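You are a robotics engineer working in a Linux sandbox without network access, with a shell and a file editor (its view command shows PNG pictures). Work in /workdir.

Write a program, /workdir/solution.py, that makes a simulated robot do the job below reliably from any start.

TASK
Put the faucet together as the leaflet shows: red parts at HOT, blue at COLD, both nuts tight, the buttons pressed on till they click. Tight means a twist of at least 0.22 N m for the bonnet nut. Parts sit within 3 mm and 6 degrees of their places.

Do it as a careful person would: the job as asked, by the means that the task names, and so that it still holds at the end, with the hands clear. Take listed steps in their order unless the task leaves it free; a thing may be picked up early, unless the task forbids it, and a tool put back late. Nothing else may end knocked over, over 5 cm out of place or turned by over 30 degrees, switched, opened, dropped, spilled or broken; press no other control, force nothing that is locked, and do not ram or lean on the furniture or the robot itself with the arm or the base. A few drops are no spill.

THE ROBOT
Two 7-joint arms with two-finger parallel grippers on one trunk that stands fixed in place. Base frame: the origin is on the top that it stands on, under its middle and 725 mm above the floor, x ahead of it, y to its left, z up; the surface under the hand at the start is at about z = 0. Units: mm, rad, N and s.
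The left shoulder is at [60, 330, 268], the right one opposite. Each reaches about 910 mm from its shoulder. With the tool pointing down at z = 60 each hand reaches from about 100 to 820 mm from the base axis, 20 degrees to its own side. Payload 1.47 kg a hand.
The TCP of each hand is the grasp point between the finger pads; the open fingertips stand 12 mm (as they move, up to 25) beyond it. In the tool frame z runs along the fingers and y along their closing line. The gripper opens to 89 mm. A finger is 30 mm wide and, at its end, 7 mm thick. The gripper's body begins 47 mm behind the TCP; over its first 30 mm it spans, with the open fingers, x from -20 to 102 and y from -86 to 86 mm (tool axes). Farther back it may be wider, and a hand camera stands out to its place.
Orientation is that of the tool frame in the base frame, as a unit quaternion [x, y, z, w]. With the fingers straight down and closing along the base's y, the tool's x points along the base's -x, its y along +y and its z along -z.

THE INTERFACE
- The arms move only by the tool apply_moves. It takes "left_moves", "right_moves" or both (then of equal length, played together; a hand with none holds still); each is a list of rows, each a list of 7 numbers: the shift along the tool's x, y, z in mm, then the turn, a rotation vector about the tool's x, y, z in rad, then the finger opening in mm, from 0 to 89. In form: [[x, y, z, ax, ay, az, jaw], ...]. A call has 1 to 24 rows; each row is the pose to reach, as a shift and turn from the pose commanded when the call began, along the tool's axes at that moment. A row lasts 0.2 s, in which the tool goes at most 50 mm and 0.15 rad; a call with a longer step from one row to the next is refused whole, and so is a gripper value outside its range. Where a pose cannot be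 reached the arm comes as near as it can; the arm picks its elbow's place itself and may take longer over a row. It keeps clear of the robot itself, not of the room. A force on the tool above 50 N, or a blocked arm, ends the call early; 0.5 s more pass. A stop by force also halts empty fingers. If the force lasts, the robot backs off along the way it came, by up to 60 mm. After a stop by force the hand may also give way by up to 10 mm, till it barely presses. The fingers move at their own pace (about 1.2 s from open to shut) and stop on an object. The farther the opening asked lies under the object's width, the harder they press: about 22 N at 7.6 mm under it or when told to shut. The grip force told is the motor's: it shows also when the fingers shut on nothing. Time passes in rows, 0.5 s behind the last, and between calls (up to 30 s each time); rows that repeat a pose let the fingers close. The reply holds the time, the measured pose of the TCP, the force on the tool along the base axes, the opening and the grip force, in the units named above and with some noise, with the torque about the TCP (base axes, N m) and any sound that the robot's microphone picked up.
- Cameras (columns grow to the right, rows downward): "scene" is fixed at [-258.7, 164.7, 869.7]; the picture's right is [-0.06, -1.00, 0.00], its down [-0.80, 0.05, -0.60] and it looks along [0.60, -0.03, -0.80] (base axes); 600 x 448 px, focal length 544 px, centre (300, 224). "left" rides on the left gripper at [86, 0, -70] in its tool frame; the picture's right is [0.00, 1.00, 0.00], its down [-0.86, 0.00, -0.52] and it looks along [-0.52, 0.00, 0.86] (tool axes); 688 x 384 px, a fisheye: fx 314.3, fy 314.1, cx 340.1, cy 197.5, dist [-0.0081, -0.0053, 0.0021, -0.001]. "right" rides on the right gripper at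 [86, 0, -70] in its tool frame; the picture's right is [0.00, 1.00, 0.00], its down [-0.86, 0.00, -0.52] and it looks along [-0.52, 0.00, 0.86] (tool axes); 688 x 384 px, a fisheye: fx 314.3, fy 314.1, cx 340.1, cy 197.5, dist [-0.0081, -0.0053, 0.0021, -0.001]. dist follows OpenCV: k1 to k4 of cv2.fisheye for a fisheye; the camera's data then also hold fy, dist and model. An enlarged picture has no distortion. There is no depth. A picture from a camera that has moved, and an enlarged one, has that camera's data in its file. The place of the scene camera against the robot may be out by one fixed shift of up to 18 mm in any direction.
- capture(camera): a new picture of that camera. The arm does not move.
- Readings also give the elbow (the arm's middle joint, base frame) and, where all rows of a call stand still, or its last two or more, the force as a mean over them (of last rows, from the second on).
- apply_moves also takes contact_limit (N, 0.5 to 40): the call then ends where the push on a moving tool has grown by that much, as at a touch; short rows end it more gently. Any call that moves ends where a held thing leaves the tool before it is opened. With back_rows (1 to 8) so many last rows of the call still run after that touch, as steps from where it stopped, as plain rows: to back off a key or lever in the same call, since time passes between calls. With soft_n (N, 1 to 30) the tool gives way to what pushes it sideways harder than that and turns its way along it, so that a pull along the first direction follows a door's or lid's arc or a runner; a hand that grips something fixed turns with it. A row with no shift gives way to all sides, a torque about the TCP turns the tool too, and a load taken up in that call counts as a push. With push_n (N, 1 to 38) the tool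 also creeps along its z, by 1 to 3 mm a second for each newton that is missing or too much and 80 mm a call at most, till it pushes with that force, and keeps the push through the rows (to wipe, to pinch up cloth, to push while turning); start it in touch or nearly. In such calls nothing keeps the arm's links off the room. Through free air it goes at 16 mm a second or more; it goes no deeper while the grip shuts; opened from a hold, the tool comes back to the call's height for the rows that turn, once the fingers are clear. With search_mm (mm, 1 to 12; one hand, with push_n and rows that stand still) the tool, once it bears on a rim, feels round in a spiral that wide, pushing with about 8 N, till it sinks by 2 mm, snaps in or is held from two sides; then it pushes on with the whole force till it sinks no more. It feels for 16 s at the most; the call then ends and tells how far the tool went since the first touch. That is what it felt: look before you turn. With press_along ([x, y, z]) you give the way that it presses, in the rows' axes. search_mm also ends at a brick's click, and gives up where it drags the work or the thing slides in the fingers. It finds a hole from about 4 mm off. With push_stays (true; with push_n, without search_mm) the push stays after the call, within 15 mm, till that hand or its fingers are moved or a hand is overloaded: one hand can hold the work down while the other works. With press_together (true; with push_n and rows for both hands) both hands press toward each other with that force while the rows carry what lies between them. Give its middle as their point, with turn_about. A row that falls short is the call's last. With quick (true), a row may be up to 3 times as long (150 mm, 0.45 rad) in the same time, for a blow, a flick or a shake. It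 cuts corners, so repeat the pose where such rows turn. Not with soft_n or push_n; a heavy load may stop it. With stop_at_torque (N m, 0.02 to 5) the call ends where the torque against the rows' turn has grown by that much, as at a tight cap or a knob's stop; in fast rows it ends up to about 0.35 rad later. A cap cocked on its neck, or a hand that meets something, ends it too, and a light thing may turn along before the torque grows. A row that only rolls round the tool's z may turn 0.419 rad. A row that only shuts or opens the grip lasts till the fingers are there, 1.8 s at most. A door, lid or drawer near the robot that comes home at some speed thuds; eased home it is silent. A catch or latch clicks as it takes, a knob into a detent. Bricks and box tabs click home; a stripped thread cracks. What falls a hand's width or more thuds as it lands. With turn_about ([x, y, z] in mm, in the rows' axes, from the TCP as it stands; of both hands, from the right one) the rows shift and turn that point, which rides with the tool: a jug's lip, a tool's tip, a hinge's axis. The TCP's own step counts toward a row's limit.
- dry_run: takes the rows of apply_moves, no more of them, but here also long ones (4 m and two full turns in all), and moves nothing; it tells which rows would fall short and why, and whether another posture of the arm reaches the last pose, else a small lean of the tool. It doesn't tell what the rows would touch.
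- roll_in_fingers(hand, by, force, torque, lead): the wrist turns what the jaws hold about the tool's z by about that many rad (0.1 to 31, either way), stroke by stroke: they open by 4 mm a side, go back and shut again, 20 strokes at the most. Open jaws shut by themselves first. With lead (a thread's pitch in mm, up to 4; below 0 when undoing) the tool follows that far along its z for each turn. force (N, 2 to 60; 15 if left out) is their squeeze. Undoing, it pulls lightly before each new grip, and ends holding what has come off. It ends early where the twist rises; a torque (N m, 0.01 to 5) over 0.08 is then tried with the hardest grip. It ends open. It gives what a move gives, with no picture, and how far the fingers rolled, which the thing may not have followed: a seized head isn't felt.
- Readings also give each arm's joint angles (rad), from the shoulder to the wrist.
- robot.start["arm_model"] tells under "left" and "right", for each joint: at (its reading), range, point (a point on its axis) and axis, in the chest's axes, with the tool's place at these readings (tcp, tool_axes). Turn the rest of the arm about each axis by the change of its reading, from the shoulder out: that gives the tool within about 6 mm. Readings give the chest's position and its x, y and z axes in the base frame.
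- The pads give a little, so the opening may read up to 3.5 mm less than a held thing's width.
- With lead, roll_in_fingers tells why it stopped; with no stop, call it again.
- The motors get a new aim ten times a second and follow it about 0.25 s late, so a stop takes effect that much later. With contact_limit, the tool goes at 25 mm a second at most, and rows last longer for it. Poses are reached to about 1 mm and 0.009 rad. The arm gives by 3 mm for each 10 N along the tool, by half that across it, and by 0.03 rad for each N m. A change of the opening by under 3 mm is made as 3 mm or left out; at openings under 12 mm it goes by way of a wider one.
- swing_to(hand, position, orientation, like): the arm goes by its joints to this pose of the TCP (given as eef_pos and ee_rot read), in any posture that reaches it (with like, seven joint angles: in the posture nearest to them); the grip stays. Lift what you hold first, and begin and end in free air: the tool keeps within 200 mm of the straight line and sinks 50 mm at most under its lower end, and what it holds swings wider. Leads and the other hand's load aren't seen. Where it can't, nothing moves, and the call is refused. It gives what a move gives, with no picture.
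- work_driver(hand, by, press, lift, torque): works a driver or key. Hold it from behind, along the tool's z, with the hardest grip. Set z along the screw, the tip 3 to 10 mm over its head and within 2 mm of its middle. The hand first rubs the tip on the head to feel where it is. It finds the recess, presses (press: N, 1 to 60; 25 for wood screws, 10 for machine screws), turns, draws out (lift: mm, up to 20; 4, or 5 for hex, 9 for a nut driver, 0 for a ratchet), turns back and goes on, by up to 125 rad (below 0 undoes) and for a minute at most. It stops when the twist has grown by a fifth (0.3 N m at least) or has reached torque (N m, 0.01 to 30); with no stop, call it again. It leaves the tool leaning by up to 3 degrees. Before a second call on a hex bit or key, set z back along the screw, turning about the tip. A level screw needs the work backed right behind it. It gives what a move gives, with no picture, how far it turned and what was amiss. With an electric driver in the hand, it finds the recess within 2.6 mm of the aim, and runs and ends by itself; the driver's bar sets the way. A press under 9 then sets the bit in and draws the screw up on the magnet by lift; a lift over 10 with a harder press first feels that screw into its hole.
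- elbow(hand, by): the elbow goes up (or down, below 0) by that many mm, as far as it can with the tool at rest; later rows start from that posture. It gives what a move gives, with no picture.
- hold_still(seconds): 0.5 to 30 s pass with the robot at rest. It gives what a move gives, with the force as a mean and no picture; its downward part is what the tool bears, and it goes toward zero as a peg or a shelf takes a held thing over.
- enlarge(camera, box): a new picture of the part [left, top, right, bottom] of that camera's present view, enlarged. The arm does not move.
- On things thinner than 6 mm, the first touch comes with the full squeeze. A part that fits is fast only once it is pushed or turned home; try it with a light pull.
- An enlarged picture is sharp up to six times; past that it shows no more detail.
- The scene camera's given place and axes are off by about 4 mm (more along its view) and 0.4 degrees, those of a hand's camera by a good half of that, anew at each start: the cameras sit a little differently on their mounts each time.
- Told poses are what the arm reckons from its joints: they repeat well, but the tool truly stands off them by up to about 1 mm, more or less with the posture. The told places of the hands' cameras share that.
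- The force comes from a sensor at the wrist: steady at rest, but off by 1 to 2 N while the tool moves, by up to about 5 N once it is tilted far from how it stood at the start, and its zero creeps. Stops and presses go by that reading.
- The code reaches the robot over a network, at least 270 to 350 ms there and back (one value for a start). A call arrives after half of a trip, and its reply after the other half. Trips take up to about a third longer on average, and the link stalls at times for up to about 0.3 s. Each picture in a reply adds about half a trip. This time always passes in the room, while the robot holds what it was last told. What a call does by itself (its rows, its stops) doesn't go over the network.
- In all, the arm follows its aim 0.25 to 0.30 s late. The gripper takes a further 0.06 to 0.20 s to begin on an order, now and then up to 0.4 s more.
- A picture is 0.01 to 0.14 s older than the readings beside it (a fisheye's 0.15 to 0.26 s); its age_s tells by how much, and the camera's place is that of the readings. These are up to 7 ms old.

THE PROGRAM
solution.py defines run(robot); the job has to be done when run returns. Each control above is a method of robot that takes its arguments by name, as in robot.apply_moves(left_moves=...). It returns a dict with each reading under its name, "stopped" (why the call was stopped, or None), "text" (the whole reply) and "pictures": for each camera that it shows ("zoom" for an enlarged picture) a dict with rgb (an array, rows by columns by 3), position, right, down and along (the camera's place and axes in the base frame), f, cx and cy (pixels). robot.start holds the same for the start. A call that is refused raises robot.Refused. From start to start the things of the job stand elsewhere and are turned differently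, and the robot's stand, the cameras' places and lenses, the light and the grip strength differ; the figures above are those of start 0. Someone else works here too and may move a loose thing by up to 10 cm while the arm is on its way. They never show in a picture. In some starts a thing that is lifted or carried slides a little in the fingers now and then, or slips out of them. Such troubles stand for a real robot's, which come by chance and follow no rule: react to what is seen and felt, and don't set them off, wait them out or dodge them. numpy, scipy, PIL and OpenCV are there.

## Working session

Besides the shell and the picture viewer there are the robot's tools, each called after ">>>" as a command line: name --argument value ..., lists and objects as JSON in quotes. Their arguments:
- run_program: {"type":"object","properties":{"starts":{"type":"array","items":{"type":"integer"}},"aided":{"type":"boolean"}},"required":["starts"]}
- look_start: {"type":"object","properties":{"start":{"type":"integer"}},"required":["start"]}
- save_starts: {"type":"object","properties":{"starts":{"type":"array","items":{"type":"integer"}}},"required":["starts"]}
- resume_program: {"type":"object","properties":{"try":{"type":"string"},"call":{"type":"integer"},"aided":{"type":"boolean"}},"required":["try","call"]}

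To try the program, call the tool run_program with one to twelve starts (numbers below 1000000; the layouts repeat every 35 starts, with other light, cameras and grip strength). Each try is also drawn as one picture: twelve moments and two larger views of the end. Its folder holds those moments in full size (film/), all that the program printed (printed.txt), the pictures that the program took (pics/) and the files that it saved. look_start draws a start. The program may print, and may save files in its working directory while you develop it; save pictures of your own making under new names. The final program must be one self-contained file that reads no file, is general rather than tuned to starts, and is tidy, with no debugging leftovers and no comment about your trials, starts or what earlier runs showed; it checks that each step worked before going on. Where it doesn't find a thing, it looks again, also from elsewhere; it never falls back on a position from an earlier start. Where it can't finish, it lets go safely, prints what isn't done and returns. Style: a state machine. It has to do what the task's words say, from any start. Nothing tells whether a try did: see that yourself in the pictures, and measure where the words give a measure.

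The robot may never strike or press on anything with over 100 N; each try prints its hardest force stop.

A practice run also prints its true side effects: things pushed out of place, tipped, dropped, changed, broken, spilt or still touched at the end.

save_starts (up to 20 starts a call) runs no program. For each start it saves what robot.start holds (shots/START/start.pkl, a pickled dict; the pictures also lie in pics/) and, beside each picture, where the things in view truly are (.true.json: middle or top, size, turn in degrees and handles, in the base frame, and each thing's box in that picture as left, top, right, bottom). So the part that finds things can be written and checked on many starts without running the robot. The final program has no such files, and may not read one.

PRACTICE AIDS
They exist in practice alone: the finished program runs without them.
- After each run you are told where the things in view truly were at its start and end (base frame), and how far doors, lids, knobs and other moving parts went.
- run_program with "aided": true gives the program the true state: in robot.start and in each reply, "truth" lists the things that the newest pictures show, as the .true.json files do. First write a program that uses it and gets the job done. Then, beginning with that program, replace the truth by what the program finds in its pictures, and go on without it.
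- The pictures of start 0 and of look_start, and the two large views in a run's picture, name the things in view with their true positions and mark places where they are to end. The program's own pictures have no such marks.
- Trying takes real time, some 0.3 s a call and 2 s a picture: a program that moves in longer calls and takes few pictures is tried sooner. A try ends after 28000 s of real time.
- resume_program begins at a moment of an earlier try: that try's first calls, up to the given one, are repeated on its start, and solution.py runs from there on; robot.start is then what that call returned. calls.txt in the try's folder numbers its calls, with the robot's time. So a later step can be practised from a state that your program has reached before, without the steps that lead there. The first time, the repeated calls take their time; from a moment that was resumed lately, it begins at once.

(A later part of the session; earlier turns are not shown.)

```bash
cd /workdir/dev; cat p5_room.py p6_arm.py p7_bench.py
```

```text
# --------------------------------------------------------------------------
# What stands in the way, and the room that the hand needs
# --------------------------------------------------------------------------

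class Solid:
    """An upright box with rounded corners; its +x face may lean back by that many mm."""

    def __init__(self, frame, middle, half, top, rounding=0.0, bottom=-1000.0, lean=0.0):
        self.frame = Frame(frame.world([*middle, 0.0]), frame.yaw)
        self.half, self.top, self.rounding, self.bottom, self.lean = half, top, rounding, bottom, lean

    def corners(self):
        rim = np.clip(circle(math.sqrt(2), 0.0, around(32))[:, :2], -1, 1) * self.half
        rim = rim + circle(self.rounding, 0.0, around(32))[:, :2]
        upper = np.column_stack([np.minimum(rim[:, 0], self.half[0] + self.rounding - self.lean), rim[:, 1]])
        return self.frame.world(np.vstack([np.column_stack([ring, np.full(32, z)])
                                           for ring, z in ((rim, max(self.bottom, 0.0)), (upper, self.top))]))


def column(place, radius, top, bottom=-1000.0):
    return Solid(Frame(at_height(place, 0), 0), (0, 0), (0, 0), top, radius, bottom)


class Room:
    def __init__(self, solids):
        self.solids = solids
        self.table = np.array([[*s.frame.origin[:2], math.cos(s.frame.yaw), math.sin(s.frame.yaw), *s.half,
                                s.rounding, s.top, s.bottom, s.lean / s.top] for s in solids], np.float32).T

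    def distances(self, points):
        """From each point to the nearest solid; below 0 inside one."""
        middle_x, middle_y, cos, sin, half_x, half_y, rounding, top, bottom, lean = self.table
        x, y, z = np.asarray(points, np.float32).T[:, :, None]
        x, y = (x - middle_x) * cos + (y - middle_y) * sin, (y - middle_y) * cos - (x - middle_x) * sin
        out_x, out_y = np.maximum((x + lean * z - half_x) / np.hypot(1, lean), -x - half_x), np.abs(y) - half_y
        level = beyond(out_x, out_y) - rounding
        return beyond(level, np.maximum(z - top, bottom - z)).min(1)

    def shade(self, view):
        """The pixels of a view that the solids cover."""
        canvas = np.zeros(view.rgb.shape[:2], np.uint8)
        for solid in self.solids:
            corners = solid.corners()
            corners = corners[unit(corners - view.position) @ view.axes[:, 2] > 0.05]
            if len(corners) > 2:
                fill_hull(canvas, view.project(corners), 1)
        return canvas > 0


def beyond(a, b):
    return np.sqrt(np.maximum(a, 0) ** 2 + np.maximum(b, 0) ** 2) + np.minimum(np.maximum(a, b), 0)


BASE = Frame((0, 0, 0), 0)
TRUNK = [column((0, 0), 52, 66), Solid(BASE, (-14, 0), (98, 30), 103, bottom=78),
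         Solid(BASE, (-100, 0), (132, 0), 900, rounding=22, lean=243)]


def faucet_solids(faucet):
    solids = [Solid(faucet, (0, 0), (27, 81), 53), column(faucet.world([ROD_BEHIND, 0, 0]), 7.5, TUBE_TOP + 1)]
    solids += [Solid(faucet, (middle, 0), (half, 4), top, 6.5, bottom) for middle, half, top, bottom in (
        (4, 4, 97, 0), (23, 3, 106, 70), (48, 11, 115, 84), (86, 16, 124, 85))]
    for side in (1, -1):
        seat = faucet.world([0, side * SEAT_OFFSET, 0])
        solids += [column(seat, 21, 70), column(seat, 16, SEAT_TOP + 1)]
    return solids


def lattice(low, high, step):
    """Points on the faces of a box."""
    points = np.stack(np.meshgrid(*[np.linspace(a, b, math.ceil((b - a) / step) + 1) for a, b in zip(low, high)]), -1)
    points = points.reshape(-1, 3)
    return points[np.any((points == low) | (points == high), axis=1)]


HAND_BODY = np.vstack([
    lattice((-20, -52, -100), (27, 52, -47), 18), lattice((-34, -55, -160), (34, 55, -100), 34),
    lattice((-54, -22, -122), (-29, 22, -82), 22), lattice((45, -24, -115), (109, 24, -50), 17),
    lathe((48, -160), (48, -210), (48, -260), sides=10)])
LINK_RADIUS = 58.0


def tip_depth(width):
    """How far the fingertips stand beyond the TCP."""
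    return float(np.interp(width, (0, 8, 20, 38, 60, 89), (24.3, 24.9, 25.1, 24.2, 20.9, 12.3)))


def finger_pieces(width):
    """Both fingers as convex pieces in the tool's frame."""
    inner, tip = width / 2, tip_depth(width)
    knuckle = np.array([0.0, np.interp(width, (20, 46, 89), (61, 72, 86)), -np.interp(width, (20, 46, 89), (47, 54, 72))])
    pivot = np.array([0.0, inner + 22, tip - 42])
    link = np.vstack([np.linspace(pivot, knuckle, 5) + [x, 0, 0] for x in (-10, 10)] + [cuboid((-10, inner + 7, -47), (10, 30 + inner, -47))])
    pieces = [lattice((-15, inner, tip - 50), (15, inner + 7, tip), 10),
              lattice((-10, inner + 7, tip - 45), (10, inner + 15, tip - 9), 12), link]
    return pieces + [piece * [1, -1, 1] for piece in pieces]


@functools.lru_cache(maxsize=64)
def hand_points(width):
    return np.vstack(finger_pieces(width) + [HAND_BODY])


# --------------------------------------------------------------------------
# An arm with its gripper and camera
# --------------------------------------------------------------------------

class Setback(Exception):
    """A step went otherwise than planned."""


class Dropped(Setback):
    """The part has left the fingers."""


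class Arm:
    def __init__(self, robot, name, sign):
        self.robot, self.name, self.sign = robot, name, sign
        self.chain = Chain(robot.start["arm_model"][name], np.array(robot.start["chest position"], float), sign)
        self.held = self.in_hand = self.held_width = self.faucet = None
        self.parked, self.at_rest = False, True
        self.heard = ""
        self.read(robot.start)
        self.aim, self.jaw = self.tool, self.width
        self.lens = robot.start["pictures"][name]
        self.mount = self.tool.inverse().carrying(Pose(self.lens["position"], camera_axes(self.lens)))
        self.mount_error = np.zeros(6)

    def read(self, reply):
        self.tool = Pose(reply[f"{self.name}_eef_pos"], Rotation.from_quat(reply[f"{self.name}_ee_rot"]).as_matrix())
        self.joints = np.array(reply[f"{self.name}_joint angles"], float)
        self.width = float(reply[f"{self.name}_width"])
        self.heard += " ".join(line for line in reply.get("text", "").splitlines() if line.startswith("heard"))
        log_reply(self, reply)  #dev

    def arrive(self, reply, goal):
        """Takes in the reply to a move; tells whether the tool got there."""
        self.read(reply)
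        self.parked = self.at_rest = False
        ended = reply["stopped"] or goal is None
        miss = np.inf if ended else max(self.tool.distance_to(goal), 80 * self.tool.angle_to(goal))
        self.aim = goal if miss < 1.6 else self.tool
        if self.held and self.jaw == 0 and self.width < 0.6 * self.held_width:
            raise Dropped(f"the {self.held} left the fingers")
        return miss < 4

    def settle(self):
        if not self.at_rest:
            self.read(self.robot.hold_still(seconds=0.5))
            self.at_rest = True

    def swing(self, goal, joints):
        note("swing", self.name, goal.origin, np.degrees([yaw_of(goal.axes), math.pi - goal.tilt()]))  #dev
        reply = self.robot.swing_to(hand=self.name, position=goal.origin.tolist(), like=joints.tolist(),
                                    orientation=Rotation.from_matrix(goal.axes).as_quat().tolist())
        if not self.arrive(reply, goal):
            raise Setback(f"the {self.name} arm's swing ended short: {reply['stopped']}")

    def rows(self, poses):
        back = self.aim.inverse()
        return [[*step.origin.tolist(), *rotvec(step.axes).tolist(), float(self.jaw)]
                for step in map(back.carrying, poses)]

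    def follow(self, poses, **options):
        """Goes through the poses; tells whether it reached the last."""
        while poses:
            part, poses = poses[:24], poses[24:]
            note("move", self.name, part[-1].origin, self.jaw, options)  #dev
            reply = self.robot.apply_moves(**{f"{self.name}_moves": self.rows(part)}, **options)
            if not self.arrive(reply, None if "push_n" in options else part[-1]):
                return False
        return True

    def way(self, goal, step=30.0, start=None):
        """Poses along the straight line to the goal."""
        start = start or self.aim
        shift, rotation = goal.origin - start.origin, rotvec(goal.axes @ start.axes.T)
        count = max(1, math.ceil(max(np.linalg.norm(shift) / step, np.linalg.norm(rotation) / 0.12)))
        return [start.turned(rotation * k / count, start.origin).moved(shift * k / count) for k in range(1, count + 1)]

    def go(self, goal, step=30.0, **options):
        return self.follow(self.way(goal, step), **options)

    def grip(self, jaw):
        if jaw == 0 or abs(jaw - self.width) >= 3:
            self.jaw = jaw
            self.follow([self.aim])

    def let_go(self):
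        self.held = None
        self.grip(float(np.clip(self.width + PLAY, 22, 89)))

    def push(self, force, rows=3, **options):
        """Presses straight down."""
        if self.aim.axes[2, 2] > -0.99:
            options["press_along"] = (-self.aim.axes[2]).tolist()
        self.follow([self.aim] * rows, push_n=force, **options)

    def screw(self, by, **options):
        """Turns what lies between the jaws along its thread; returns how far, and why it stopped."""
        reply = self.robot.roll_in_fingers(hand=self.name, by=by, force=20, lead=math.copysign(THREAD_LEAD, by), **options)
        self.held = None
        self.arrive(reply, None)
        self.jaw = self.width
        note("turned", reply["stopped"], "|", [line for line in reply["text"].splitlines() if "rolled" in line])  #dev
        return abs(reply["fingers rolled"]), reply["stopped"] or ""

    def posture(self, goal):
        return self.chain.posture(goal.origin, goal.axes)

    def links(self, joints):
        """The middles of balls that fill the arm from the shoulder on, and the tool's pose."""
        points, axes, tcp, tool_axes = self.chain.forward(joints)
        inward = -self.sign * axes[1]
        balls = [np.linspace(points[1] + 60 * inward, points[2], 4), np.linspace(points[3], points[4], 7),
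                 points[3] + np.outer((40, -40), axes[3]), points[5] + np.outer((30, -30), axes[5])]
        return np.vstack(balls), Pose(tcp, tool_axes)

    def clearance(self, room, joints, width, load=None):
        """The least gap between the room's solids and the arm, the hand or the points of its load."""
        (_, *balls), tool = self.links(joints)
        points = hand_points(round(width))
        gaps = room.distances(np.vstack([balls, tool.world(points if load is None else np.vstack([points, load]))]))
        return min(gaps[:len(balls)].min() - LINK_RADIUS, gaps[len(balls):].min())

    def load(self):
        return self.in_hand.world(self.held.kind.shape.points[::3]) if self.held else None

    def solids(self, joints):
        balls, tool = self.links(joints)
        balls = np.vstack([balls, tool.world([[0, 0, -20], [0, 0, -100], [0, 0, -200], [60, 0, -90]])])
        return [column(ball, LINK_RADIUS, ball[2] + LINK_RADIUS, ball[2] - LINK_RADIUS) for ball in balls]

    def foot(self):
        return column(self.chain.shoulder, 64, 200)

    def view(self, picture):
        return corrected_view(picture, self.tool.axes, self.mount_error)

    def capture(self):
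        return self.view(self.robot.capture(camera=self.name)["pictures"][self.name])

    def enlarge(self, point, half):
        """A picture of the surroundings of a point; its place is reckoned from the tool's, which moves go by."""
        self.settle()
        camera = self.tool.carrying(self.mount)
        wide = View(self.lens, camera.origin, camera.axes)
        reach = int(np.clip(half * wide.scale(point), 24, 190))
        x, y = np.clip(wide.project(point), reach, wide.size - reach).astype(int).tolist()
        picture = self.robot.enlarge(camera=self.name, box=[x - reach, y - reach, x + reach, y + reach])["pictures"]["zoom"]
        log_zoom(self, picture, point)  #dev
        return dict(picture, position=self.tool.origin + camera_axes(picture) @ (self.mount.origin @ self.mount.axes))

    def fingers_in(self, view):
        canvas = np.zeros(view.rgb.shape[:2], np.uint8)
        for piece in finger_pieces(self.width):
            fill_hull(canvas, view.project(self.tool.world(piece)), 1)
        return cv2.dilate(canvas, np.ones((7, 7)))


def corrected_view(picture, tool_axes, error):
    """The view of a camera that sits off its told place by a shift and a turn in the tool's axes."""
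    return View(picture, picture["position"] + tool_axes @ error[:3], turn(tool_axes @ error[3:6]) @ camera_axes(picture))


def calibrate(sightings, faucet):
    """The camera's mounting error and the faucet's frame that suit the sightings of the seats, or None."""
    def misses(values):
        frame = Frame([*values[6:8], 0.0], values[8])
        found = []
        for picture, tool_axes, side, pixel in sightings:
            view, seat = corrected_view(picture, tool_axes, values), frame.world([0, side * SEAT_OFFSET, SEAT_TOP])
            found.extend((view.project(seat) - pixel) / view.scale(seat) / 0.2)
        return np.concatenate([found, values[:3] / 2.5, values[3:6] / 0.005])

    fit = least_squares(misses, [0] * 6 + [*faucet.origin[:2], faucet.yaw], loss="soft_l1",
                        x_scale=[1] * 3 + [0.005] * 3 + [1, 1, 0.01])
    note("calibrate", fit.x[:3], fit.x[3:6] * 1000, fit.x[6:8], np.degrees(fit.x[8]), 0.2 * fit.fun[:-6])  #dev
    agreeing = np.sum(np.linalg.norm(fit.fun[:-6].reshape(-1, 2), axis=1) < 3)
    return (fit.x[:6], Frame([*fit.x[6:8], 0.0], fit.x[8])) if agreeing >= 7 else None


# --------------------------------------------------------------------------
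# What is known of the bench
# --------------------------------------------------------------------------

class Kind:
    """How a kind of part is gripped, and the heights of its foot on the way to its place.

    grip and floor are heights on the part: the pads' middle, and the lowest place for the fingertips.
    Let go at a tilt of up to tipping, it falls upright. It enters its place at entry, comes to rest at
    rest and ends at home, turned by one of spins against the faucet. There the fingertips can feel its
    top when they are open by straddle. Holds are further points, each with its width, by which it can
    be got out of a tight spot."""

    def __init__(self, name, count, *, grip, floor, tipping, entry, rest, home, spins, straddle=0, holds=()):
        self.name, self.shape, self.count = name, SHAPES[name], count
        self.grip, self.floor, self.tipping, self.holds = grip, floor, tipping, holds
        self.entry, self.rest, self.home, self.spins, self.straddle = entry, rest, home, spins, straddle
        self.gripped = self.shape.points if name == "handle" else self.shape.pieces[-1][1]


STEM_TOP = 125.0
CARTRIDGE = Kind("cartridge", 2, grip=60, floor=42, tipping=0.06, holds=[(5 * UP, 20)],
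                 entry=SEAT_TOP, rest=56.2, home=56.2, spins=(QUARTER, -QUARTER))
NUT = Kind("nut", 2, grip=7, floor=2, tipping=0.7,
           entry=STEM_TOP, rest=76.8, home=72.6, spins=around(4), straddle=27)
HANDLE = Kind("handle", 2, grip=15, floor=2, tipping=0.35, holds=[(knob, 13.8) for knob in circle(29, 15, around(4))],
              entry=STEM_TOP, rest=96, home=96, spins=around(4), straddle=15)
BUTTON = Kind("button", 2, grip=6, floor=2, tipping=0.55,
              entry=STEM_TOP, rest=120.8, home=120, spins=around(24))
ROD = Kind("rod", 1, grip=76, floor=45, tipping=0, holds=[(z * UP, 4.2) for z in (45, 25, 5)],
           entry=TUBE_TOP, rest=56, home=56, spins=around(12))
KINDS = (CARTRIDGE, NUT, HANDLE, BUTTON, ROD)


class Part:
    """Ground is the height of the top that a part lies over, and level that of its own lowest point."""

    def __init__(self, kind, paint, pose, ground=0.0, sleeved=False):
        self.kind, self.paint, self.pose, self.ground, self.level = kind, paint, pose, ground, ground
        self.looks = SHAPES["rod in sleeve"] if sleeved else kind.shape
        self.lettered = self.has_room = self.mounted = False

    def __str__(self):
        return f"{self.paint or ''} {self.kind.name}".strip()

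    def middle(self):
        return self.pose.world(self.kind.shape.middle)

    def upright(self):
        return self.pose.tilt() < 0.2

    def engaged(self):
        """Whether it sits in or on its place, short of home."""
        return self.mounted and self.level < self.kind.home + 12

    def level_axis(self):
        """Whether it stands on its foot or on its head."""
        return math.sin(self.pose.tilt()) < 0.2

    def solids(self, margin):
        pieces = [self.pose.world(points) for _, points in self.kind.shape.pieces]
        if self.kind is HANDLE and self.level_axis():
            frame, top = Frame(at_height(self.pose.origin, 0), bearing(self.pose.axes[:, 0])), np.vstack(pieces)[:, 2].max()
            return [Solid(frame, (0, 0), half, top + 1, radius + margin)
                    for half, radius in (((0, 0), 12), ((22, 0), 7), ((0, 22), 7))]
        return [column(p.mean(0), np.linalg.norm((p - p.mean(0))[:, :2], axis=1).max() + margin, p[:, 2].max() + 1)
                for p in ([np.vstack(pieces)] if self.kind is HANDLE else pieces[-3:])]


class Step:
    """One part to be put in place, on the HOT or COLD side or (the rod) between them."""

    def __init__(self, kind, side, label):
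        self.kind, self.side, self.label = kind, side, label
        self.paint = {"HOT": "red", "COLD": "blue"}[label] if kind in (CARTRIDGE, BUTTON) else None
        self.setbacks, self.searches, self.shunned = 0, 0, []

    def __str__(self):
        return f"{self.paint or ''} {self.kind.name} at {self.label}".strip()

    def place(self, faucet, z):
        return faucet.world([0 if self.side else ROD_BEHIND, self.side * SEAT_OFFSET, z])

    def result(self, faucet):
        return Part(self.kind, self.paint, Pose(self.place(faucet, self.kind.home), faucet.axes))

    def takes(self, part):
        return part.kind is self.kind and part.paint == self.paint

    def shuns(self, part):
        """Whether an earlier go at this spot has failed, and the part has been found there anew since."""
        return any(grasp.part is not part and apart(grasp.part.middle(), part.middle()) < 8 for grasp in self.shunned)


class Bench:
    def __init__(self, faucet, leaflet, block, looks):
        self.faucet, self.leaflet, self.block = faucet, leaflet, block
        self.loose, self.placed, self.strangers = [], [], []
        self.rod_in_sleeve, self.allowance = True, 10
        self.back = faucet.local(leaflet.world([[-LEAFLET_HALF[0], side * LEAFLET_HALF[1], 0] for side in (1, -1)]))[:, 0].min()
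        self.points = np.dstack([*np.meshgrid(GRID_X, GRID_Y, indexing="ij"), np.zeros((len(GRID_X), len(GRID_Y)))])
        table = plan_view(looks, lambda look: look.table, 0.0, np.nanmax)
        gaps = Room(self.furniture() + self.wall()).distances(self.points.reshape(-1, 3)).reshape(table.shape)
        self.bare = (table > 0.5) & (gaps > 0)
        self.open_ground = (gaps > 8) & (GRID_X[:, None] > -60)
        self.unseen = self.open_ground.copy()

    def board(self):
        return Solid(self.faucet, BOARD_MIDDLE, np.add(BOARD_HALF, 1), BOARD_TOP)

    def wooden(self):
        return [self.board(), Solid(self.block, (0, 0), np.add(BLOCK_HALF, 4), BLOCK_TOP)]

    def stand(self):
        return Solid(self.leaflet, (0, 0), np.add(LEAFLET_HALF, self.allowance), LEAFLET_TOP + 10, lean=LEAFLET_LEAN)

    def wall(self):
        return [Solid(self.faucet, (self.back - 1000, 0), (1000, 3000), 3000)]

    def furniture(self):
        return TRUNK + self.wooden() + [self.stand()] + faucet_solids(self.faucet)

    def solids(self):
        sleeve = [column(self.block.world([*BLOCK_ROD, 0]), 12, 41)]
        placed = [solid for part in self.placed for solid in part.solids(0.5)]
        return self.furniture() + self.wall() + sleeve + self.strangers + placed

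    def closeup(self, arm, point, half, paint):
        """An enlarged view of the surroundings of a point."""
        view = arm.view(arm.enlarge(point, half))
        known = [solid for part in self.placed for solid in part.solids(2)]
        known += [column(self.faucet.world([0, side * SEAT_OFFSET, 0]), 17, SEAT_TOP, 66) for side in (1, -1)]
        known = Room(known).shade(view) & (arm.held is None)
        screens = Room(self.wooden() + faucet_solids(self.faucet))
        return Closeup(view, paint, arm.fingers_in(view), Room(self.wooden()).shade(view), known, screens)

    def levels(self, view, pixel):
        """The places at which a thing at this pixel may lie: on the table, the board or the block."""
        tops = [Room([solid]) for solid in self.wooden()]
        places = [at_height(view.on_level(pixel, level + 10), level) for level in (0.0, BOARD_TOP, BLOCK_TOP)]
        found = [place for place, top in zip(places[1:], tops) if top.distances([place - 5 * UP])[0] < 0]
        return found + [places[0]] * bool(Room(self.wooden()).distances([places[0]])[0] > -15)

    def bears(self, part):
        """Whether the part lies on the top that it is taken to lie on, and not inside the wood."""
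        middle = part.middle()
        if part.ground == 0:
            return Room(self.wooden()).distances([middle])[0] > -4
        return Room(self.wooden()).distances([at_height(middle, part.ground - 8)])[0] < 4

    def tops(self):
        """Spots that cover the top of the board, and spots that cover that of the block."""
        return ([self.faucet.world([x, y, BOARD_TOP]) for x in (62, -12) for y in (0, 76, -76)],
                [self.block.world([x, 0, BLOCK_TOP]) for x in (35, -35)])

    def note_rod(self):
        looks = SHAPES["rod in sleeve"]
        pose = looks.resting(np.eye(3), self.block.world([*BLOCK_ROD, BLOCK_TOP]))
        self.loose.append(Part(ROD, None, pose, BLOCK_TOP, sleeved=True))

    def lacks(self):
        return [kind for kind in KINDS if sum(part.kind is kind for part in self.loose + self.placed) < kind.count]

    def note_stranger(self, view, pixel):
        """Keeps the hand away from a thing of unknown height that shows at a pixel."""
        if Room(self.furniture()).distances([view.on_level(pixel, 0.0)])[0] > 50 and len(self.strangers) < 24:
            self.strangers += [column(view.on_level(pixel, z), 35, z + 25) for z in (40, 105, 170)]

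    def free_places(self, room, shoulder, hint):
        """Bare spots of the table within easy reach, the roomiest and nearest to the hint first."""
        spots = self.points[::5, ::5][ndimage.binary_erosion(self.bare, iterations=12)[::5, ::5]]
        gaps = np.minimum(room.distances(spots + 5 * UP), room.distances(spots + 90 * UP))
        cost = 0.5 * np.linalg.norm(spots[:, :2] - hint[:2], axis=1) + 5 * np.maximum(110 - gaps, 0)
        cost += 3 * np.maximum(np.abs(np.linalg.norm(spots[:, :2] - shoulder[:2], axis=1) - 460) - 110, 0)
        cost += 3 * np.maximum(200 - spots[:, 0], 0)
        places = []
        for spot in spots[np.argsort(cost)]:
            if len(places) < 8 and all(apart(spot, place) > 70 for place in places):
                places.append(spot)
        return places

    def spot(self, look, feet):
        """Pixels of blobs that may be loose parts, each with the (kind, paint) that it could be and its area."""
        view = look.view
        never = Room(TRUNK + feet + [self.stand()]).shade(view)
        faucet = Room(faucet_solids(self.faucet) + [s for part in self.placed for s in part.solids(3)] + [
            Solid(self.faucet, (LABEL_AHEAD, side * SEAT_OFFSET), np.add(LABEL_HALF, 4), BOARD_TOP, bottom=BOARD_TOP)
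            for side in (1, -1)] + [column(self.block.world([*BLOCK_ROD, 0]), 16, 85, BLOCK_TOP)]).shade(view)
        wood = cv2.dilate(Room(self.wooden()).shade(view).astype(np.uint8), np.ones((5, 5))) > 0
        calm = cv2.medianBlur(np.clip(80 * look.value, 0, 255).astype(np.uint8), 31) / 80
        odd = (np.abs(look.value - calm) > 0.3 * calm) & look.seen & ~wood
        classes = [(look.red, 50, [(CARTRIDGE, "red"), (BUTTON, "red")]),
                   (look.blue, 50, [(CARTRIDGE, "blue"), (BUTTON, "blue")]),
                   (look.brass, 200, [(NUT, None)]),
                   (look.white & ~wood, 200, [(HANDLE, None), (NUT, None)])]
        if not self.rod_in_sleeve:
            classes.append((odd, 40, [(ROD, None)]))
        blobs = []
        for mask, least, kinds in classes:
            mask = cv2.morphologyEx((mask & ~never & ~faucet).astype(np.uint8), cv2.MORPH_CLOSE, np.ones((5, 5)))
            count, _, stats, pixels = cv2.connectedComponentsWithStats(mask)
            for (_, _, width, height, area), pixel in zip(stats[1:], pixels[1:]):
                place = view.on_level(pixel, 10.0)
                scale = view.scale(place)
                if (least < area / scale ** 2 < 6000 and max(width, height) / scale < 120 and view.shows(pixel, 8)
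                        and view.rays(pixel)[2] < -0.55 and self.faucet.local(place)[0] > self.back):
                    blobs.append((pixel, kinds, area / scale ** 2))
        pixels = view.project(self.points)
        shown = sample((look.seen & ~never & ~faucet & ~wood).astype(np.uint8), pixels) > 0
        self.unseen &= ~(shown & view.shows(pixels, 20) & (unit(self.points - view.position)[..., 2] < -0.65))
        return blobs

    def knows(self, view, pixel):
        for part in self.loose:
            ends = view.project(part.pose.world(np.linspace(0, part.kind.shape.height, 6)[:, None] * UP))
            if np.linalg.norm(ends - pixel, axis=1).min() < (part.kind.shape.radius + 7) * view.scale(part.pose.origin):
                return True
        return False

    def next_sight(self, hint, spread):
        """The middle of the likeliest ground that hasn't been seen, or None."""
        weight = np.exp(-np.sum((self.points[..., :2] - hint[:2]) ** 2, -1) / spread ** 2) + 0.01 * near(self.faucet.origin, 600)
        gain = ndimage.gaussian_filter(self.unseen * weight, 15) * self.unseen
        if gain.max() < 0.002:
            return None
        place = self.points[np.unravel_index(np.argmax(gain), gain.shape)]
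        self.unseen &= ~near(place, 40)
        return place
```

```bash
cd /workdir/dev; cat p2_kin.py p8_plan.py
```

```text
class Chain:
    """An arm's kinematics, for judging reach and posture."""

    def __init__(self, model, chest, shoulder_sign):
        self.zero = np.array(model["at"], float)
        self.limits = np.array(model["range"], float)
        self.points = np.array(model["point"], float) + chest
        self.axes = unit(np.array(model["axis"], float))
        self.tcp = np.array(model["tcp"], float) + chest
        self.tool = Rotation.from_matrix(np.array(model["tool_axes"], float).T).as_matrix()
        self.shoulder = self.points[0]
        self.sign = shoulder_sign

    def forward(self, joints):
        """The joints' points and axes, the TCP and the tool's axes."""
        rotation, shift = np.eye(3), np.zeros(3)
        points, axes = np.empty((7, 3)), np.empty((7, 3))
        for i in range(7):
            points[i], axes[i] = rotation @ self.points[i] + shift, rotation @ self.axes[i]
            rotation = rotation @ turn(self.axes[i] * (joints[i] - self.zero[i]))
            shift = points[i] - rotation @ self.points[i]
        return points, axes, rotation @ self.tcp + shift, rotation @ self.tool

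    def posture(self, position, tool, seed=None):
        """Elbow-up joint angles that reach the pose with some range to spare, or None."""
        if seed is None:
            outward = bearing(position - self.shoulder)
            seed = [-self.sign * outward, 0.0, 0.0, 2.1, 0.0, 1.0,
                    self.sign * wrap(yaw_of(tool) - outward)]
        joints = np.array(seed, float)
        free = [0, 1, 3, 4, 5, 6]
        for _ in range(40):
            points, axes, tcp, now = self.forward(joints)
            error = np.concatenate([position - tcp, 200 * cv2.Rodrigues(tool @ now.T)[0].ravel()])
            if np.abs(error).max() < 0.3:
                break
            jacobian = np.hstack([np.cross(axes, tcp - points), 200 * axes])[free].T
            step = jacobian.T @ np.linalg.solve(jacobian @ jacobian.T + 25 * np.eye(6), error)
            joints[free] += step * min(1.0, 0.4 / np.abs(step).max())
        else:
            return None
        spare = np.minimum(joints - self.limits[:, 0], self.limits[:, 1] - joints)
        cramped = apart(points[5], self.shoulder) < 115
        return joints if spare.min() > 0.06 and spare[6] > 0.2 and joints[3] > 0.62 and not cramped else None


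# --------------------------------------------------------------------------
# Moving the arms through the room
# --------------------------------------------------------------------------

CRUISE, HOVER = 180.0, 150.0


def lowest(tool, width):
    """The height of the hand's lowest point; the body counts as lower than it is."""
    heights = tool.world(hand_points(round(width)))[:, 2]
    return min(heights.min(), heights[-len(HAND_BODY):].min() - 5)


def fits(arm, room, tool, width, gap):
    """The arm's clearance with the tool at a pose, or None if it is under the gap or the pose is out of reach."""
    if room.distances(tool.world(hand_points(round(width)))).min() < gap:
        return None
    joints = arm.posture(tool)
    clearance = None if joints is None else arm.clearance(room, joints, width)
    return clearance if clearance is not None and clearance >= gap else None


def waypoints(arm, goal):
    """Poses in free air through which a way to the goal may lead."""
    shoulder, poses, twists = arm.chain.shoulder, [], []
    for end in (arm.tool, goal):
        outward, reach = bearing(end.origin - shoulder), apart(end.origin, shoulder)
        twists.append(wrap(yaw_of(end.axes) - outward))
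        poses += [Pose(at_height(shoulder + radius * heading(outward), z), end.axes)
                  for radius in {reach, np.clip(reach, 300, 600)} for z in (240, 310, 430) if z > end.origin[2] + 15]
        poses += [end.moved(z * UP) for z in (45, 90) if arm.held and end.origin[2] + z < 225]
    return poses + [Pose(at_height(shoulder + radius * heading(outward), z), pointing_down(outward + np.mean(twists)))
                    for outward in arm.sign * np.radians(np.arange(-100, 81, 30))
                    for radius, z in ((280, 300), (280, 460), (420, 460), (540, 300))]


class Roadmap:
    """Postures between an arm's present one (the first) and a goal (the last), with the swings that join them.

    The lane is where the hand may be low: at both ends and, with a part in it, straight between them."""

    def __init__(self, arm, room, goal):
        self.arm, self.room, self.load = arm, room, arm.load()
        nodes = [(pose, arm.posture(pose)) for pose in waypoints(arm, goal)]
        self.nodes = [(arm.tool, arm.joints), *(node for node in nodes if node[1] is not None), (goal, arm.posture(goal))]
        self.ends = [(pose, joints, arm.clearance(room, joints, arm.width, self.load))
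                     for pose, joints in (self.nodes[0], self.nodes[-1])]
        self.lane = np.linspace(arm.tool.origin[:2], goal.origin[:2], 20 if arm.held else 2)
        self.floor = min(50, self.lowest(arm.tool) - 5, self.lowest(goal) - 5)
        self.barred = set()

    def lowest(self, tool):
        hand = lowest(tool, self.arm.width)
        return hand if self.load is None else min(hand, tool.world(self.load)[:, 2].min())

    def length(self, a, b):
        return np.abs((self.nodes[a][1] - self.nodes[b][1]) * [1, 1, 1, 1, 0.6, 0.6, 0.3]).max()

    def clear(self, a, b, gap):
        """Whether a swing keeps the gap, and stays high outside the lane."""
        arm, count = self.arm, 2 + int(self.length(a, b) / 0.05)
        for joints in np.linspace(self.nodes[a][1], self.nodes[b][1], count)[1:]:
            tool = arm.links(joints)[1]
            in_lane = np.linalg.norm(self.lane - tool.origin[:2], axis=1).min() < 110
            if self.lowest(tool) < (self.floor if in_lane else CRUISE):
                return False
            slack = min(start - 2 + 60 * np.abs(joints - posture)[:6].max() for _, posture, start in self.ends)
            if arm.clearance(self.room, joints, arm.width, self.load) < min(gap, slack):
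                return False
        return True

    def route(self, first, gap):
        """The numbers of the nodes on the shortest clear way to the goal, or None."""
        last, reached, queue = len(self.nodes) - 1, set(), [(0.0, 0.0, [first])]
        while queue:
            _, cost, path = heapq.heappop(queue)
            if path[-1] in reached or len(path) > 1 and not self.clear(*path[-2:], gap):
                continue
            if path[-1] == last:
                return path
            reached.add(path[-1])
            for node in set(range(1, last + 1)) - reached:
                if (path[-1], node) not in self.barred:
                    total = cost + 0.6 + self.length(path[-1], node)
                    heapq.heappush(queue, (total + (node != last) * (0.6 + self.length(node, last)), total, path + [node]))
        return None


class Mover:
    """Takes one arm at a time about the bench and keeps the other out of its way."""

    def __init__(self, robot, arms, bench):
        self.robot, self.arms, self.bench = robot, arms, bench

    def other(self, arm):
        return self.arms[arm is self.arms[0]]

    def room(self, without=None, extra=()):
        loose = [solid for part in self.bench.loose if part is not without for solid in part.solids(3)]
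        return Room([*self.bench.solids(), *(arm.foot() for arm in self.arms), *loose, *extra])

    def swing_along(self, arm, goal):
        """Tells whether the arm found a way to the goal."""
        other, joints = self.other(arm), arm.posture(goal)
        rival = other.solids(other.joints)
        if joints is None or arm.clearance(Room(rival), joints, arm.width) < -25:
            return False
        roadmap, at = Roadmap(arm, self.room(extra=rival), goal), 0
        while len(roadmap.barred) < 3:
            path = roadmap.route(at, 20) or roadmap.route(at, 6)
            if path is None:
                break
            for node in path[1:]:
                try:
                    arm.swing(*roadmap.nodes[node])
                except self.robot.Refused as refusal:
                    note("refused", str(refusal)[:300])  #dev
                    roadmap.barred.add((at, node))
                    break
                at = node
            else:
                return True
        return False

    def parking_places(self, arm, busy):
        """Yields places at which an arm can wait, first those that leave the most room to the busy solids."""
        room, rival, options = self.room(), Room(busy), []
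        for (radius, z), yaw in itertools.product(((300, 420), (400, 480), (520, 480)), (30, 50, 70, 10, -10, -25, -50, 100)):
            yaw = arm.sign * math.radians(yaw)
            place = Pose(at_height(arm.chain.shoulder + radius * heading(yaw), z), pointing_down(yaw))
            gap = fits(arm, room, place, 89, 0)
            if gap is not None:
                options.append((min(gap, 60) + min(arm.clearance(rival, arm.posture(place), 89), 130), place))
        yield from (place for _, place in sorted(options, key=lambda option: -round(option[0])))

    def park(self, arm, places):
        """Takes the arm to the first of the next few places that it can get to."""
        if any(self.swing_along(arm, place) for place in itertools.islice(places, 5)):
            arm.parked = True

    def reach(self, arm, goal):
        """Takes the arm to the goal and the other one out of its way; tells whether there was a way."""
        other, joints = self.other(arm), arm.posture(goal)
        if joints is None:
            return False
        busy = arm.solids(joints)
        places = self.parking_places(other, busy)
        if not other.parked or other.clearance(Room(busy), other.joints, 89) < 40:
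            self.park(other, places)
        for _ in range(3):
            if self.swing_along(arm, goal):
                return True
            self.park(other, places)
        return False

    def travel(self, arm, goal):
        if not self.reach(arm, goal):
            raise Setback(f"there is no clear way for the {arm.name} arm")

    def rise(self, arm, height):
        """Lifts the hand straight up till it and its load are at the height, or as far as there is room."""
        low = arm.aim.world(arm.load())[:, 2].min() if arm.held else lowest(arm.aim, arm.width)
        room = self.room()
        gap = min(2.0, arm.clearance(room, arm.joints, arm.width) - 2)
        for share in (1.0, 0.7, 0.4) if height > low + 3 else ():
            goal = arm.aim.moved(share * (height - low) * UP)
            if all(fits(arm, room, pose, arm.width, gap) is not None for pose in arm.way(goal)):
                arm.go(goal, step=25)
                return

    def vantages(self, place, preferred):
        """Yields arms with poses of their tools from which their cameras have a wide view of the place."""
        room, options, given = self.room(), [], []
        for arm in self.arms:
            outward = bearing(place - arm.chain.shoulder)
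            for yaw, lean, distance in itertools.product(outward + around(8), (0.0, 0.3, 0.55), (340, 430)):
                axes = pointing_down(yaw, LOOK_DOWN + lean)
                origin = place - distance * axes @ arm.mount.axes[:, 2] - axes @ arm.mount.origin
                cost = 3 * lean + distance / 200 + 0.1 * abs(wrap(yaw - outward)) + 0.3 * (arm is not preferred)
                options.append((cost + self.trespass(arm, origin) / 20, arm, Pose(origin, axes)))
        for _, arm, tool in sorted(options, key=lambda option: option[0]):
            eye = tool.world(arm.mount.origin)
            if all(np.linalg.norm(eye - other) > 120 for other in given) and fits(arm, room, tool, 89, 30):
                given.append(eye)
                yield arm, tool

    def trespass(self, arm, point):
        """A cost for working close to the other arm's shoulder."""
        return 0.25 * max(0.0, 280 - apart(point, self.other(arm).chain.shoulder))


# --------------------------------------------------------------------------
# Choosing grips
# --------------------------------------------------------------------------

LOOK_DOWN = math.radians(31.2)
PLAY = 11.0


def lie_of(part):
    """The yaw to which a part's grips refer."""
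    x, y, z = part.pose.axes.T
    if part.level_axis():
        return bearing(x)
    return bearing(min(x, y, key=lambda arm: abs(arm[2])) if part.kind is HANDLE and abs(z[2]) > 0.7 else z)


class Grasp:
    """A way to take a part: the hand's yaw against the part, its pitch and its shift across the pads.

    It grips the part where it is meant to be gripped, from end to end, or at one of its further holds.
    The fingertips reach beyond the gripped point by bite."""

    def __init__(self, arm, part, yaw, pitch, shift, hold=None):
        self.arm, self.part, self.pitch, self.shift, self.hold = arm, part, pitch, shift, hold
        kind, axes = part.kind, pointing_down(lie_of(part) + yaw, pitch)
        self.lengthwise = abs(axes[:, 1] @ part.pose.axes[:, 2]) > 0.5
        point, points = (kind.shape.middle, kind.shape.points) if self.lengthwise else (kind.grip * UP, kind.gripped)
        self.point, self.width = hold or (point, float(np.ptp(part.pose.world(points) @ axes[:, 1])))
        self.opening = float(np.clip(self.width + PLAY, 22, 89))
        middle = part.pose.world(self.point) + shift * axes[:, 0]
        floor = part.pose.origin[2] + kind.floor if part.upright() else part.level + 1.6
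        self.bite = min(15 if part.upright() else 7, (middle[2] - 15 * abs(axes[2, 0]) - floor) / -axes[2, 2])
        self.tool = Pose(middle + (self.bite - max(tip_depth(self.width), tip_depth(self.opening))) * axes[:, 2], axes)
        self.hover = self.gap = None

    def renewed(self):
        """The like grip on the part as it is now known to lie."""
        yaw = yaw_of(self.tool.axes) - lie_of(self.part)
        if not self.part.level_axis() or self.part.kind.shape.period:
            yaw -= wrap(yaw, QUARTER)
        spot = self.tool.world(tip_depth(self.width) * UP)
        holds = self.part.kind.holds if self.hold else ()
        hold = min(holds, key=lambda hold: np.linalg.norm(self.part.pose.world(hold[0]) - spot), default=None)
        return Grasp(self.arm, self.part, yaw, self.pitch, self.shift, hold)

    def direct(self):
        """Whether the part can go to its place in this grip."""
        if self.part.kind is ROD:
            return not self.hold and self.part.pose.axes[:, 2] @ self.tool.axes[:, 2] < -0.7
        return not self.hold and self.part.upright() and self.pitch == 0 and self.shift == 0

    def in_hand(self, tool):
        """The part's pose in the tool's frame once the pads have squared it."""
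        pose = tool.inverse().carrying(self.part.pose)
        point, axis = pose.world(self.point), pose.axes[:, 2]
        if not self.lengthwise:
            pose = pose.turned(np.cross(axis, unit(axis * [1, 0, 1])), point)
            if self.part.kind is not HANDLE and not self.part.lettered:
                pose = pose.turned(wrap(bearing(pose.axes[1]), QUARTER) * pose.axes[:, 2], point)
        return pose.moved([0, -point[1], 0])

    def approach(self, room, least):
        """Finds a straight way in from free air that keeps at least that gap; tells whether there is one."""
        self.hover, self.gap = None, fits(self.arm, room, self.tool, self.opening, least)
        if self.gap is None or lowest(self.tool, self.width) < self.part.ground + 1.2:
            return False
        start, self.gap = self.gap, least
        load = self.part.pose.world(self.part.kind.shape.points[::3])
        for lean in dict.fromkeys((self.pitch / 2, self.pitch, 0.0, self.pitch + 0.35, self.pitch - 0.35)):
            back, gap = -pointing_down(yaw_of(self.tool.axes), lean)[:, 2], start
            drawn, lifted = (min(room.distances(load + z * way).min() for z in (10, 25, 45, 70)) for way in (back, UP))
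            for distance in range(22, 200, 22) if drawn >= min(lifted, 5) - 0.5 else ():
                pose = self.tool.moved(distance * back)
                gap = min(gap, fits(self.arm, room, pose, self.opening, self.gap) or -np.inf)
                if gap <= self.gap:
                    break
                if distance > 150 or distance > 60 and room.distances(pose.world(hand_points(round(self.opening)))).min() > 20:
                    self.hover, self.gap = pose, gap
                    break
            if self.hover is not None and (self.gap > min(start - 1, 6) or self.part.level > 0):
                break
        return self.hover is not None


def grasps(arm, part):
    yaws = around(24 if part.level_axis() and not part.kind.shape.period else 4)
    if part.engaged() or part.looks is not part.kind.shape:
        slants = [(0, 0)]
    elif part.upright():
        slants = itertools.product((0, 8, -8, 15, -15, 30, -30, 45, 60), (0, 7, -7, 11, -11))
    else:
        slants = itertools.product(range(-35, 70, 5), (0, 6, -6, 11, -11))
    options = [Grasp(arm, part, yaw, math.radians(pitch), shift) for pitch, shift in slants for yaw in yaws]
    for hold, pitch, yaw in itertools.product(part.kind.holds, (0, 0.12, -0.12, 0.25, -0.25), yaws):
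        outward = unit(part.pose.axes @ (hold[0] - part.kind.shape.middle))
        if abs(outward @ heading(lie_of(part) + yaw)) > 0.8 and not part.mounted:
            options.append(Grasp(arm, part, yaw, pitch, 0, hold))
    return [grasp for grasp in options if grasp.bite > 0.5]


def attitudes(part, in_hand, width, leeway=1.0):
    """Ways to set a held part down at the origin, as (cost, tool's pose), the best first.

    The hand turns it about the closing line: upright, or so far that it falls upright; from its
    head onto its side; or not at all. Where the hand would meet the table, the part has a way to fall;
    leeway is a factor on how far it may."""
    kind, axis, closing = part.kind, part.pose.axes[:, 2], part.pose.axes @ in_hand.axes[1]
    tilt = math.atan2(np.cross(UP, axis) @ closing, axis[2])
    goals = [(tilt, 60)]
    if abs(axis @ closing) < 0.5:
        goals += [(share * kind.tipping, 8 * abs(share)) for share in (0, 0.5, -0.5, 1, -1) if kind.tipping]
        goals += [(side * (QUARTER + extra), 30 + 60 * extra) for side in (1, -1) for extra in (0, 0.15)
                  if abs(tilt) > 2.2 or kind is ROD and part.upright()]
    options, limit = [], leeway * (2 if kind is CARTRIDGE else 7)
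    for goal, cost in goals:
        tool = kind.shape.resting(turn((goal - tilt) * closing) @ part.pose.axes, np.zeros(3)).carrying(in_hand.inverse())
        fall = max(0.0, 1.5 - lowest(tool, width))
        if tool.axes[2, 2] < -0.1:
            options.append((cost + 1.5 * fall + 80 * (fall > limit), tool.moved(fall * UP)))
    return sorted(options, key=lambda option: option[0])


class Planner:
    """Finds grips that lead on to the part's place, or to a spot on the table where it can be gripped anew."""

    def __init__(self, mover):
        self.mover, self.bench = mover, mover.bench

    def best_grasp(self, parts, step, busy_arm, least, extra=()):
        """The handiest grip on one of the parts; without a step, one for moving it aside."""
        options = []
        for part, arm in itertools.product(parts, self.mover.arms):
            room, place = self.mover.room(part, extra), part.pose.origin
            base = 3 * (arm is not busy_arm) + 40 * (not part.upright()) + self.mover.trespass(arm, place)
            base += 0.01 * abs(apart(place, arm.chain.shoulder) - 430)
            for grasp in grasps(arm, part):
                cost = base + 30 * (not grasp.direct()) + 12 * abs(grasp.pitch) + 0.3 * abs(grasp.shift)
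                cost += 2 * max(0.0, 4 - grasp.bite) + 10 * grasp.lengthwise + 20 * bool(grasp.hold)
                cost += 1.5 * abs(wrap(yaw_of(grasp.tool.axes) - bearing(place - arm.chain.shoulder)))
                cost += sum(20 + 30 * (failed.tool.angle_to(grasp.tool) < 0.4)
                            for failed in (step.shunned if step else ())
                            if failed.arm is arm and apart(failed.tool.origin, place) < 60)
                options.append((cost, grasp, room))
        best, lowest_cost = None, np.inf
        for cost, grasp, room in sorted(options, key=lambda option: option[0]):
            if cost >= lowest_cost:
                break
            ways = [] if step and grasp.direct() else attitudes(grasp.part, grasp.in_hand(grasp.tool), grasp.width)
            cost += ways[0][0] if ways else 0
            if cost < lowest_cost and grasp.approach(room, least):
                cost += 40 * math.exp(-grasp.gap / 5)
                if cost < lowest_cost and self.leads_on(grasp, step):
                    best, lowest_cost = grasp, cost
        note("grasp", best and (best.arm.name, str(best.part), best.tool.origin, np.degrees([yaw_of(best.tool.axes), best.pitch]), best.shift, round(float(best.gap), 1), round(float(best.bite), 1), round(float(lowest_cost))))  #dev
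        return best

    def leads_on(self, grasp, step):
        hold = grasp.arm, grasp.part, grasp.in_hand(grasp.tool), grasp.width
        if step and grasp.direct():
            return self.placing(*hold, step) is not None
        return any(self.resting_places(*hold, choosy=True))

    def placing(self, arm, part, in_hand, width, step):
        """The part's pose at its place that suits the arm best, or None.

        The rod shows best from the spout's side, where the faucet isn't behind it."""
        kind, room, options = part.kind, self.mover.room(part), []
        for turned in (0.0, math.pi)[:1 + (part.paint == "red")] if part.lettered else kind.spins:
            goal = Pose(step.place(arm.faucet, kind.rest), spin(arm.faucet.yaw + turned))
            tool = goal.carrying(in_hand.inverse())
            gap = fits(arm, room, tool, width + PLAY, 0.5)
            if gap is not None and fits(arm, room, tool.moved((HOVER - kind.rest) * UP), width, 10) is not None:
                wrist = abs(wrap(yaw_of(tool.axes) - bearing(tool.origin - arm.chain.shoulder)))
                backdrop = (kind is ROD) * abs(wrap(yaw_of(tool.axes) - arm.faucet.yaw))
                options.append((8 * math.exp(-gap / 5) + (2 if kind is NUT else 0.5) * wrist + backdrop, goal))
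        return min(options, key=lambda option: option[0])[1] if options else None

    def resting_places(self, arm, part, in_hand, width, choosy=False):
        """Yields poses of the tool that set the part down on bare table; if choosy, only in the best ways.

        A part that is left lying gets, if it can, a place and a direction that suit the slanting grip to come."""
        room, ways = self.mover.room(part), attitudes(part, in_hand, width, 1.0 if choosy else 1.7)
        places = self.bench.free_places(room, arm.chain.shoulder, part.middle())
        tools = [tool for cost, tool in ways if cost <= ways[0][0] + 10 or not choosy]
        sense, slant = (-1, 0.9) if part.kind is ROD else (1, -0.55)
        for tool, ahead, place in itertools.product(tools, (True, False), places):
            axis, outward = sense * tool.axes @ in_hand.axes[:, 2], bearing(place - arm.chain.shoulder)
            lying = abs(axis[2]) < 0.5
            for yaw in outward + np.array(sorted(wrap(around(8)), key=abs)):
                turned = tool.turned((yaw - (bearing(axis) if lying else yaw_of(tool.axes))) * UP, np.zeros(3)).moved(place)
                poses = [turned, turned.moved(60 * UP)]
                poses += [Pose(place + 35 * UP, pointing_down(yaw, slant))] * (ahead and bool(lying))
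                if all(fits(arm, room, pose, width + PLAY, 12) is not None for pose in poses):
                    yield turned
                    break

    def hemmed_in(self, steps):
        """A loose part that the hand could hardly get at once the steps before its own are done, or None."""
        faucet = self.bench.faucet
        for part in self.bench.loose:
            before = list(itertools.takewhile(lambda step, part=part: not step.takes(part), steps))
            if not part.has_room and 0 < len(before) < len(steps) and apart(part.pose.origin, faucet.origin) < 190:
                part.has_room = True
                solids = [solid for step in before for solid in step.result(faucet).solids(0.5)]
                if self.best_grasp([part], None, None, 5.0, solids) is None:
                    return part
        return None
```

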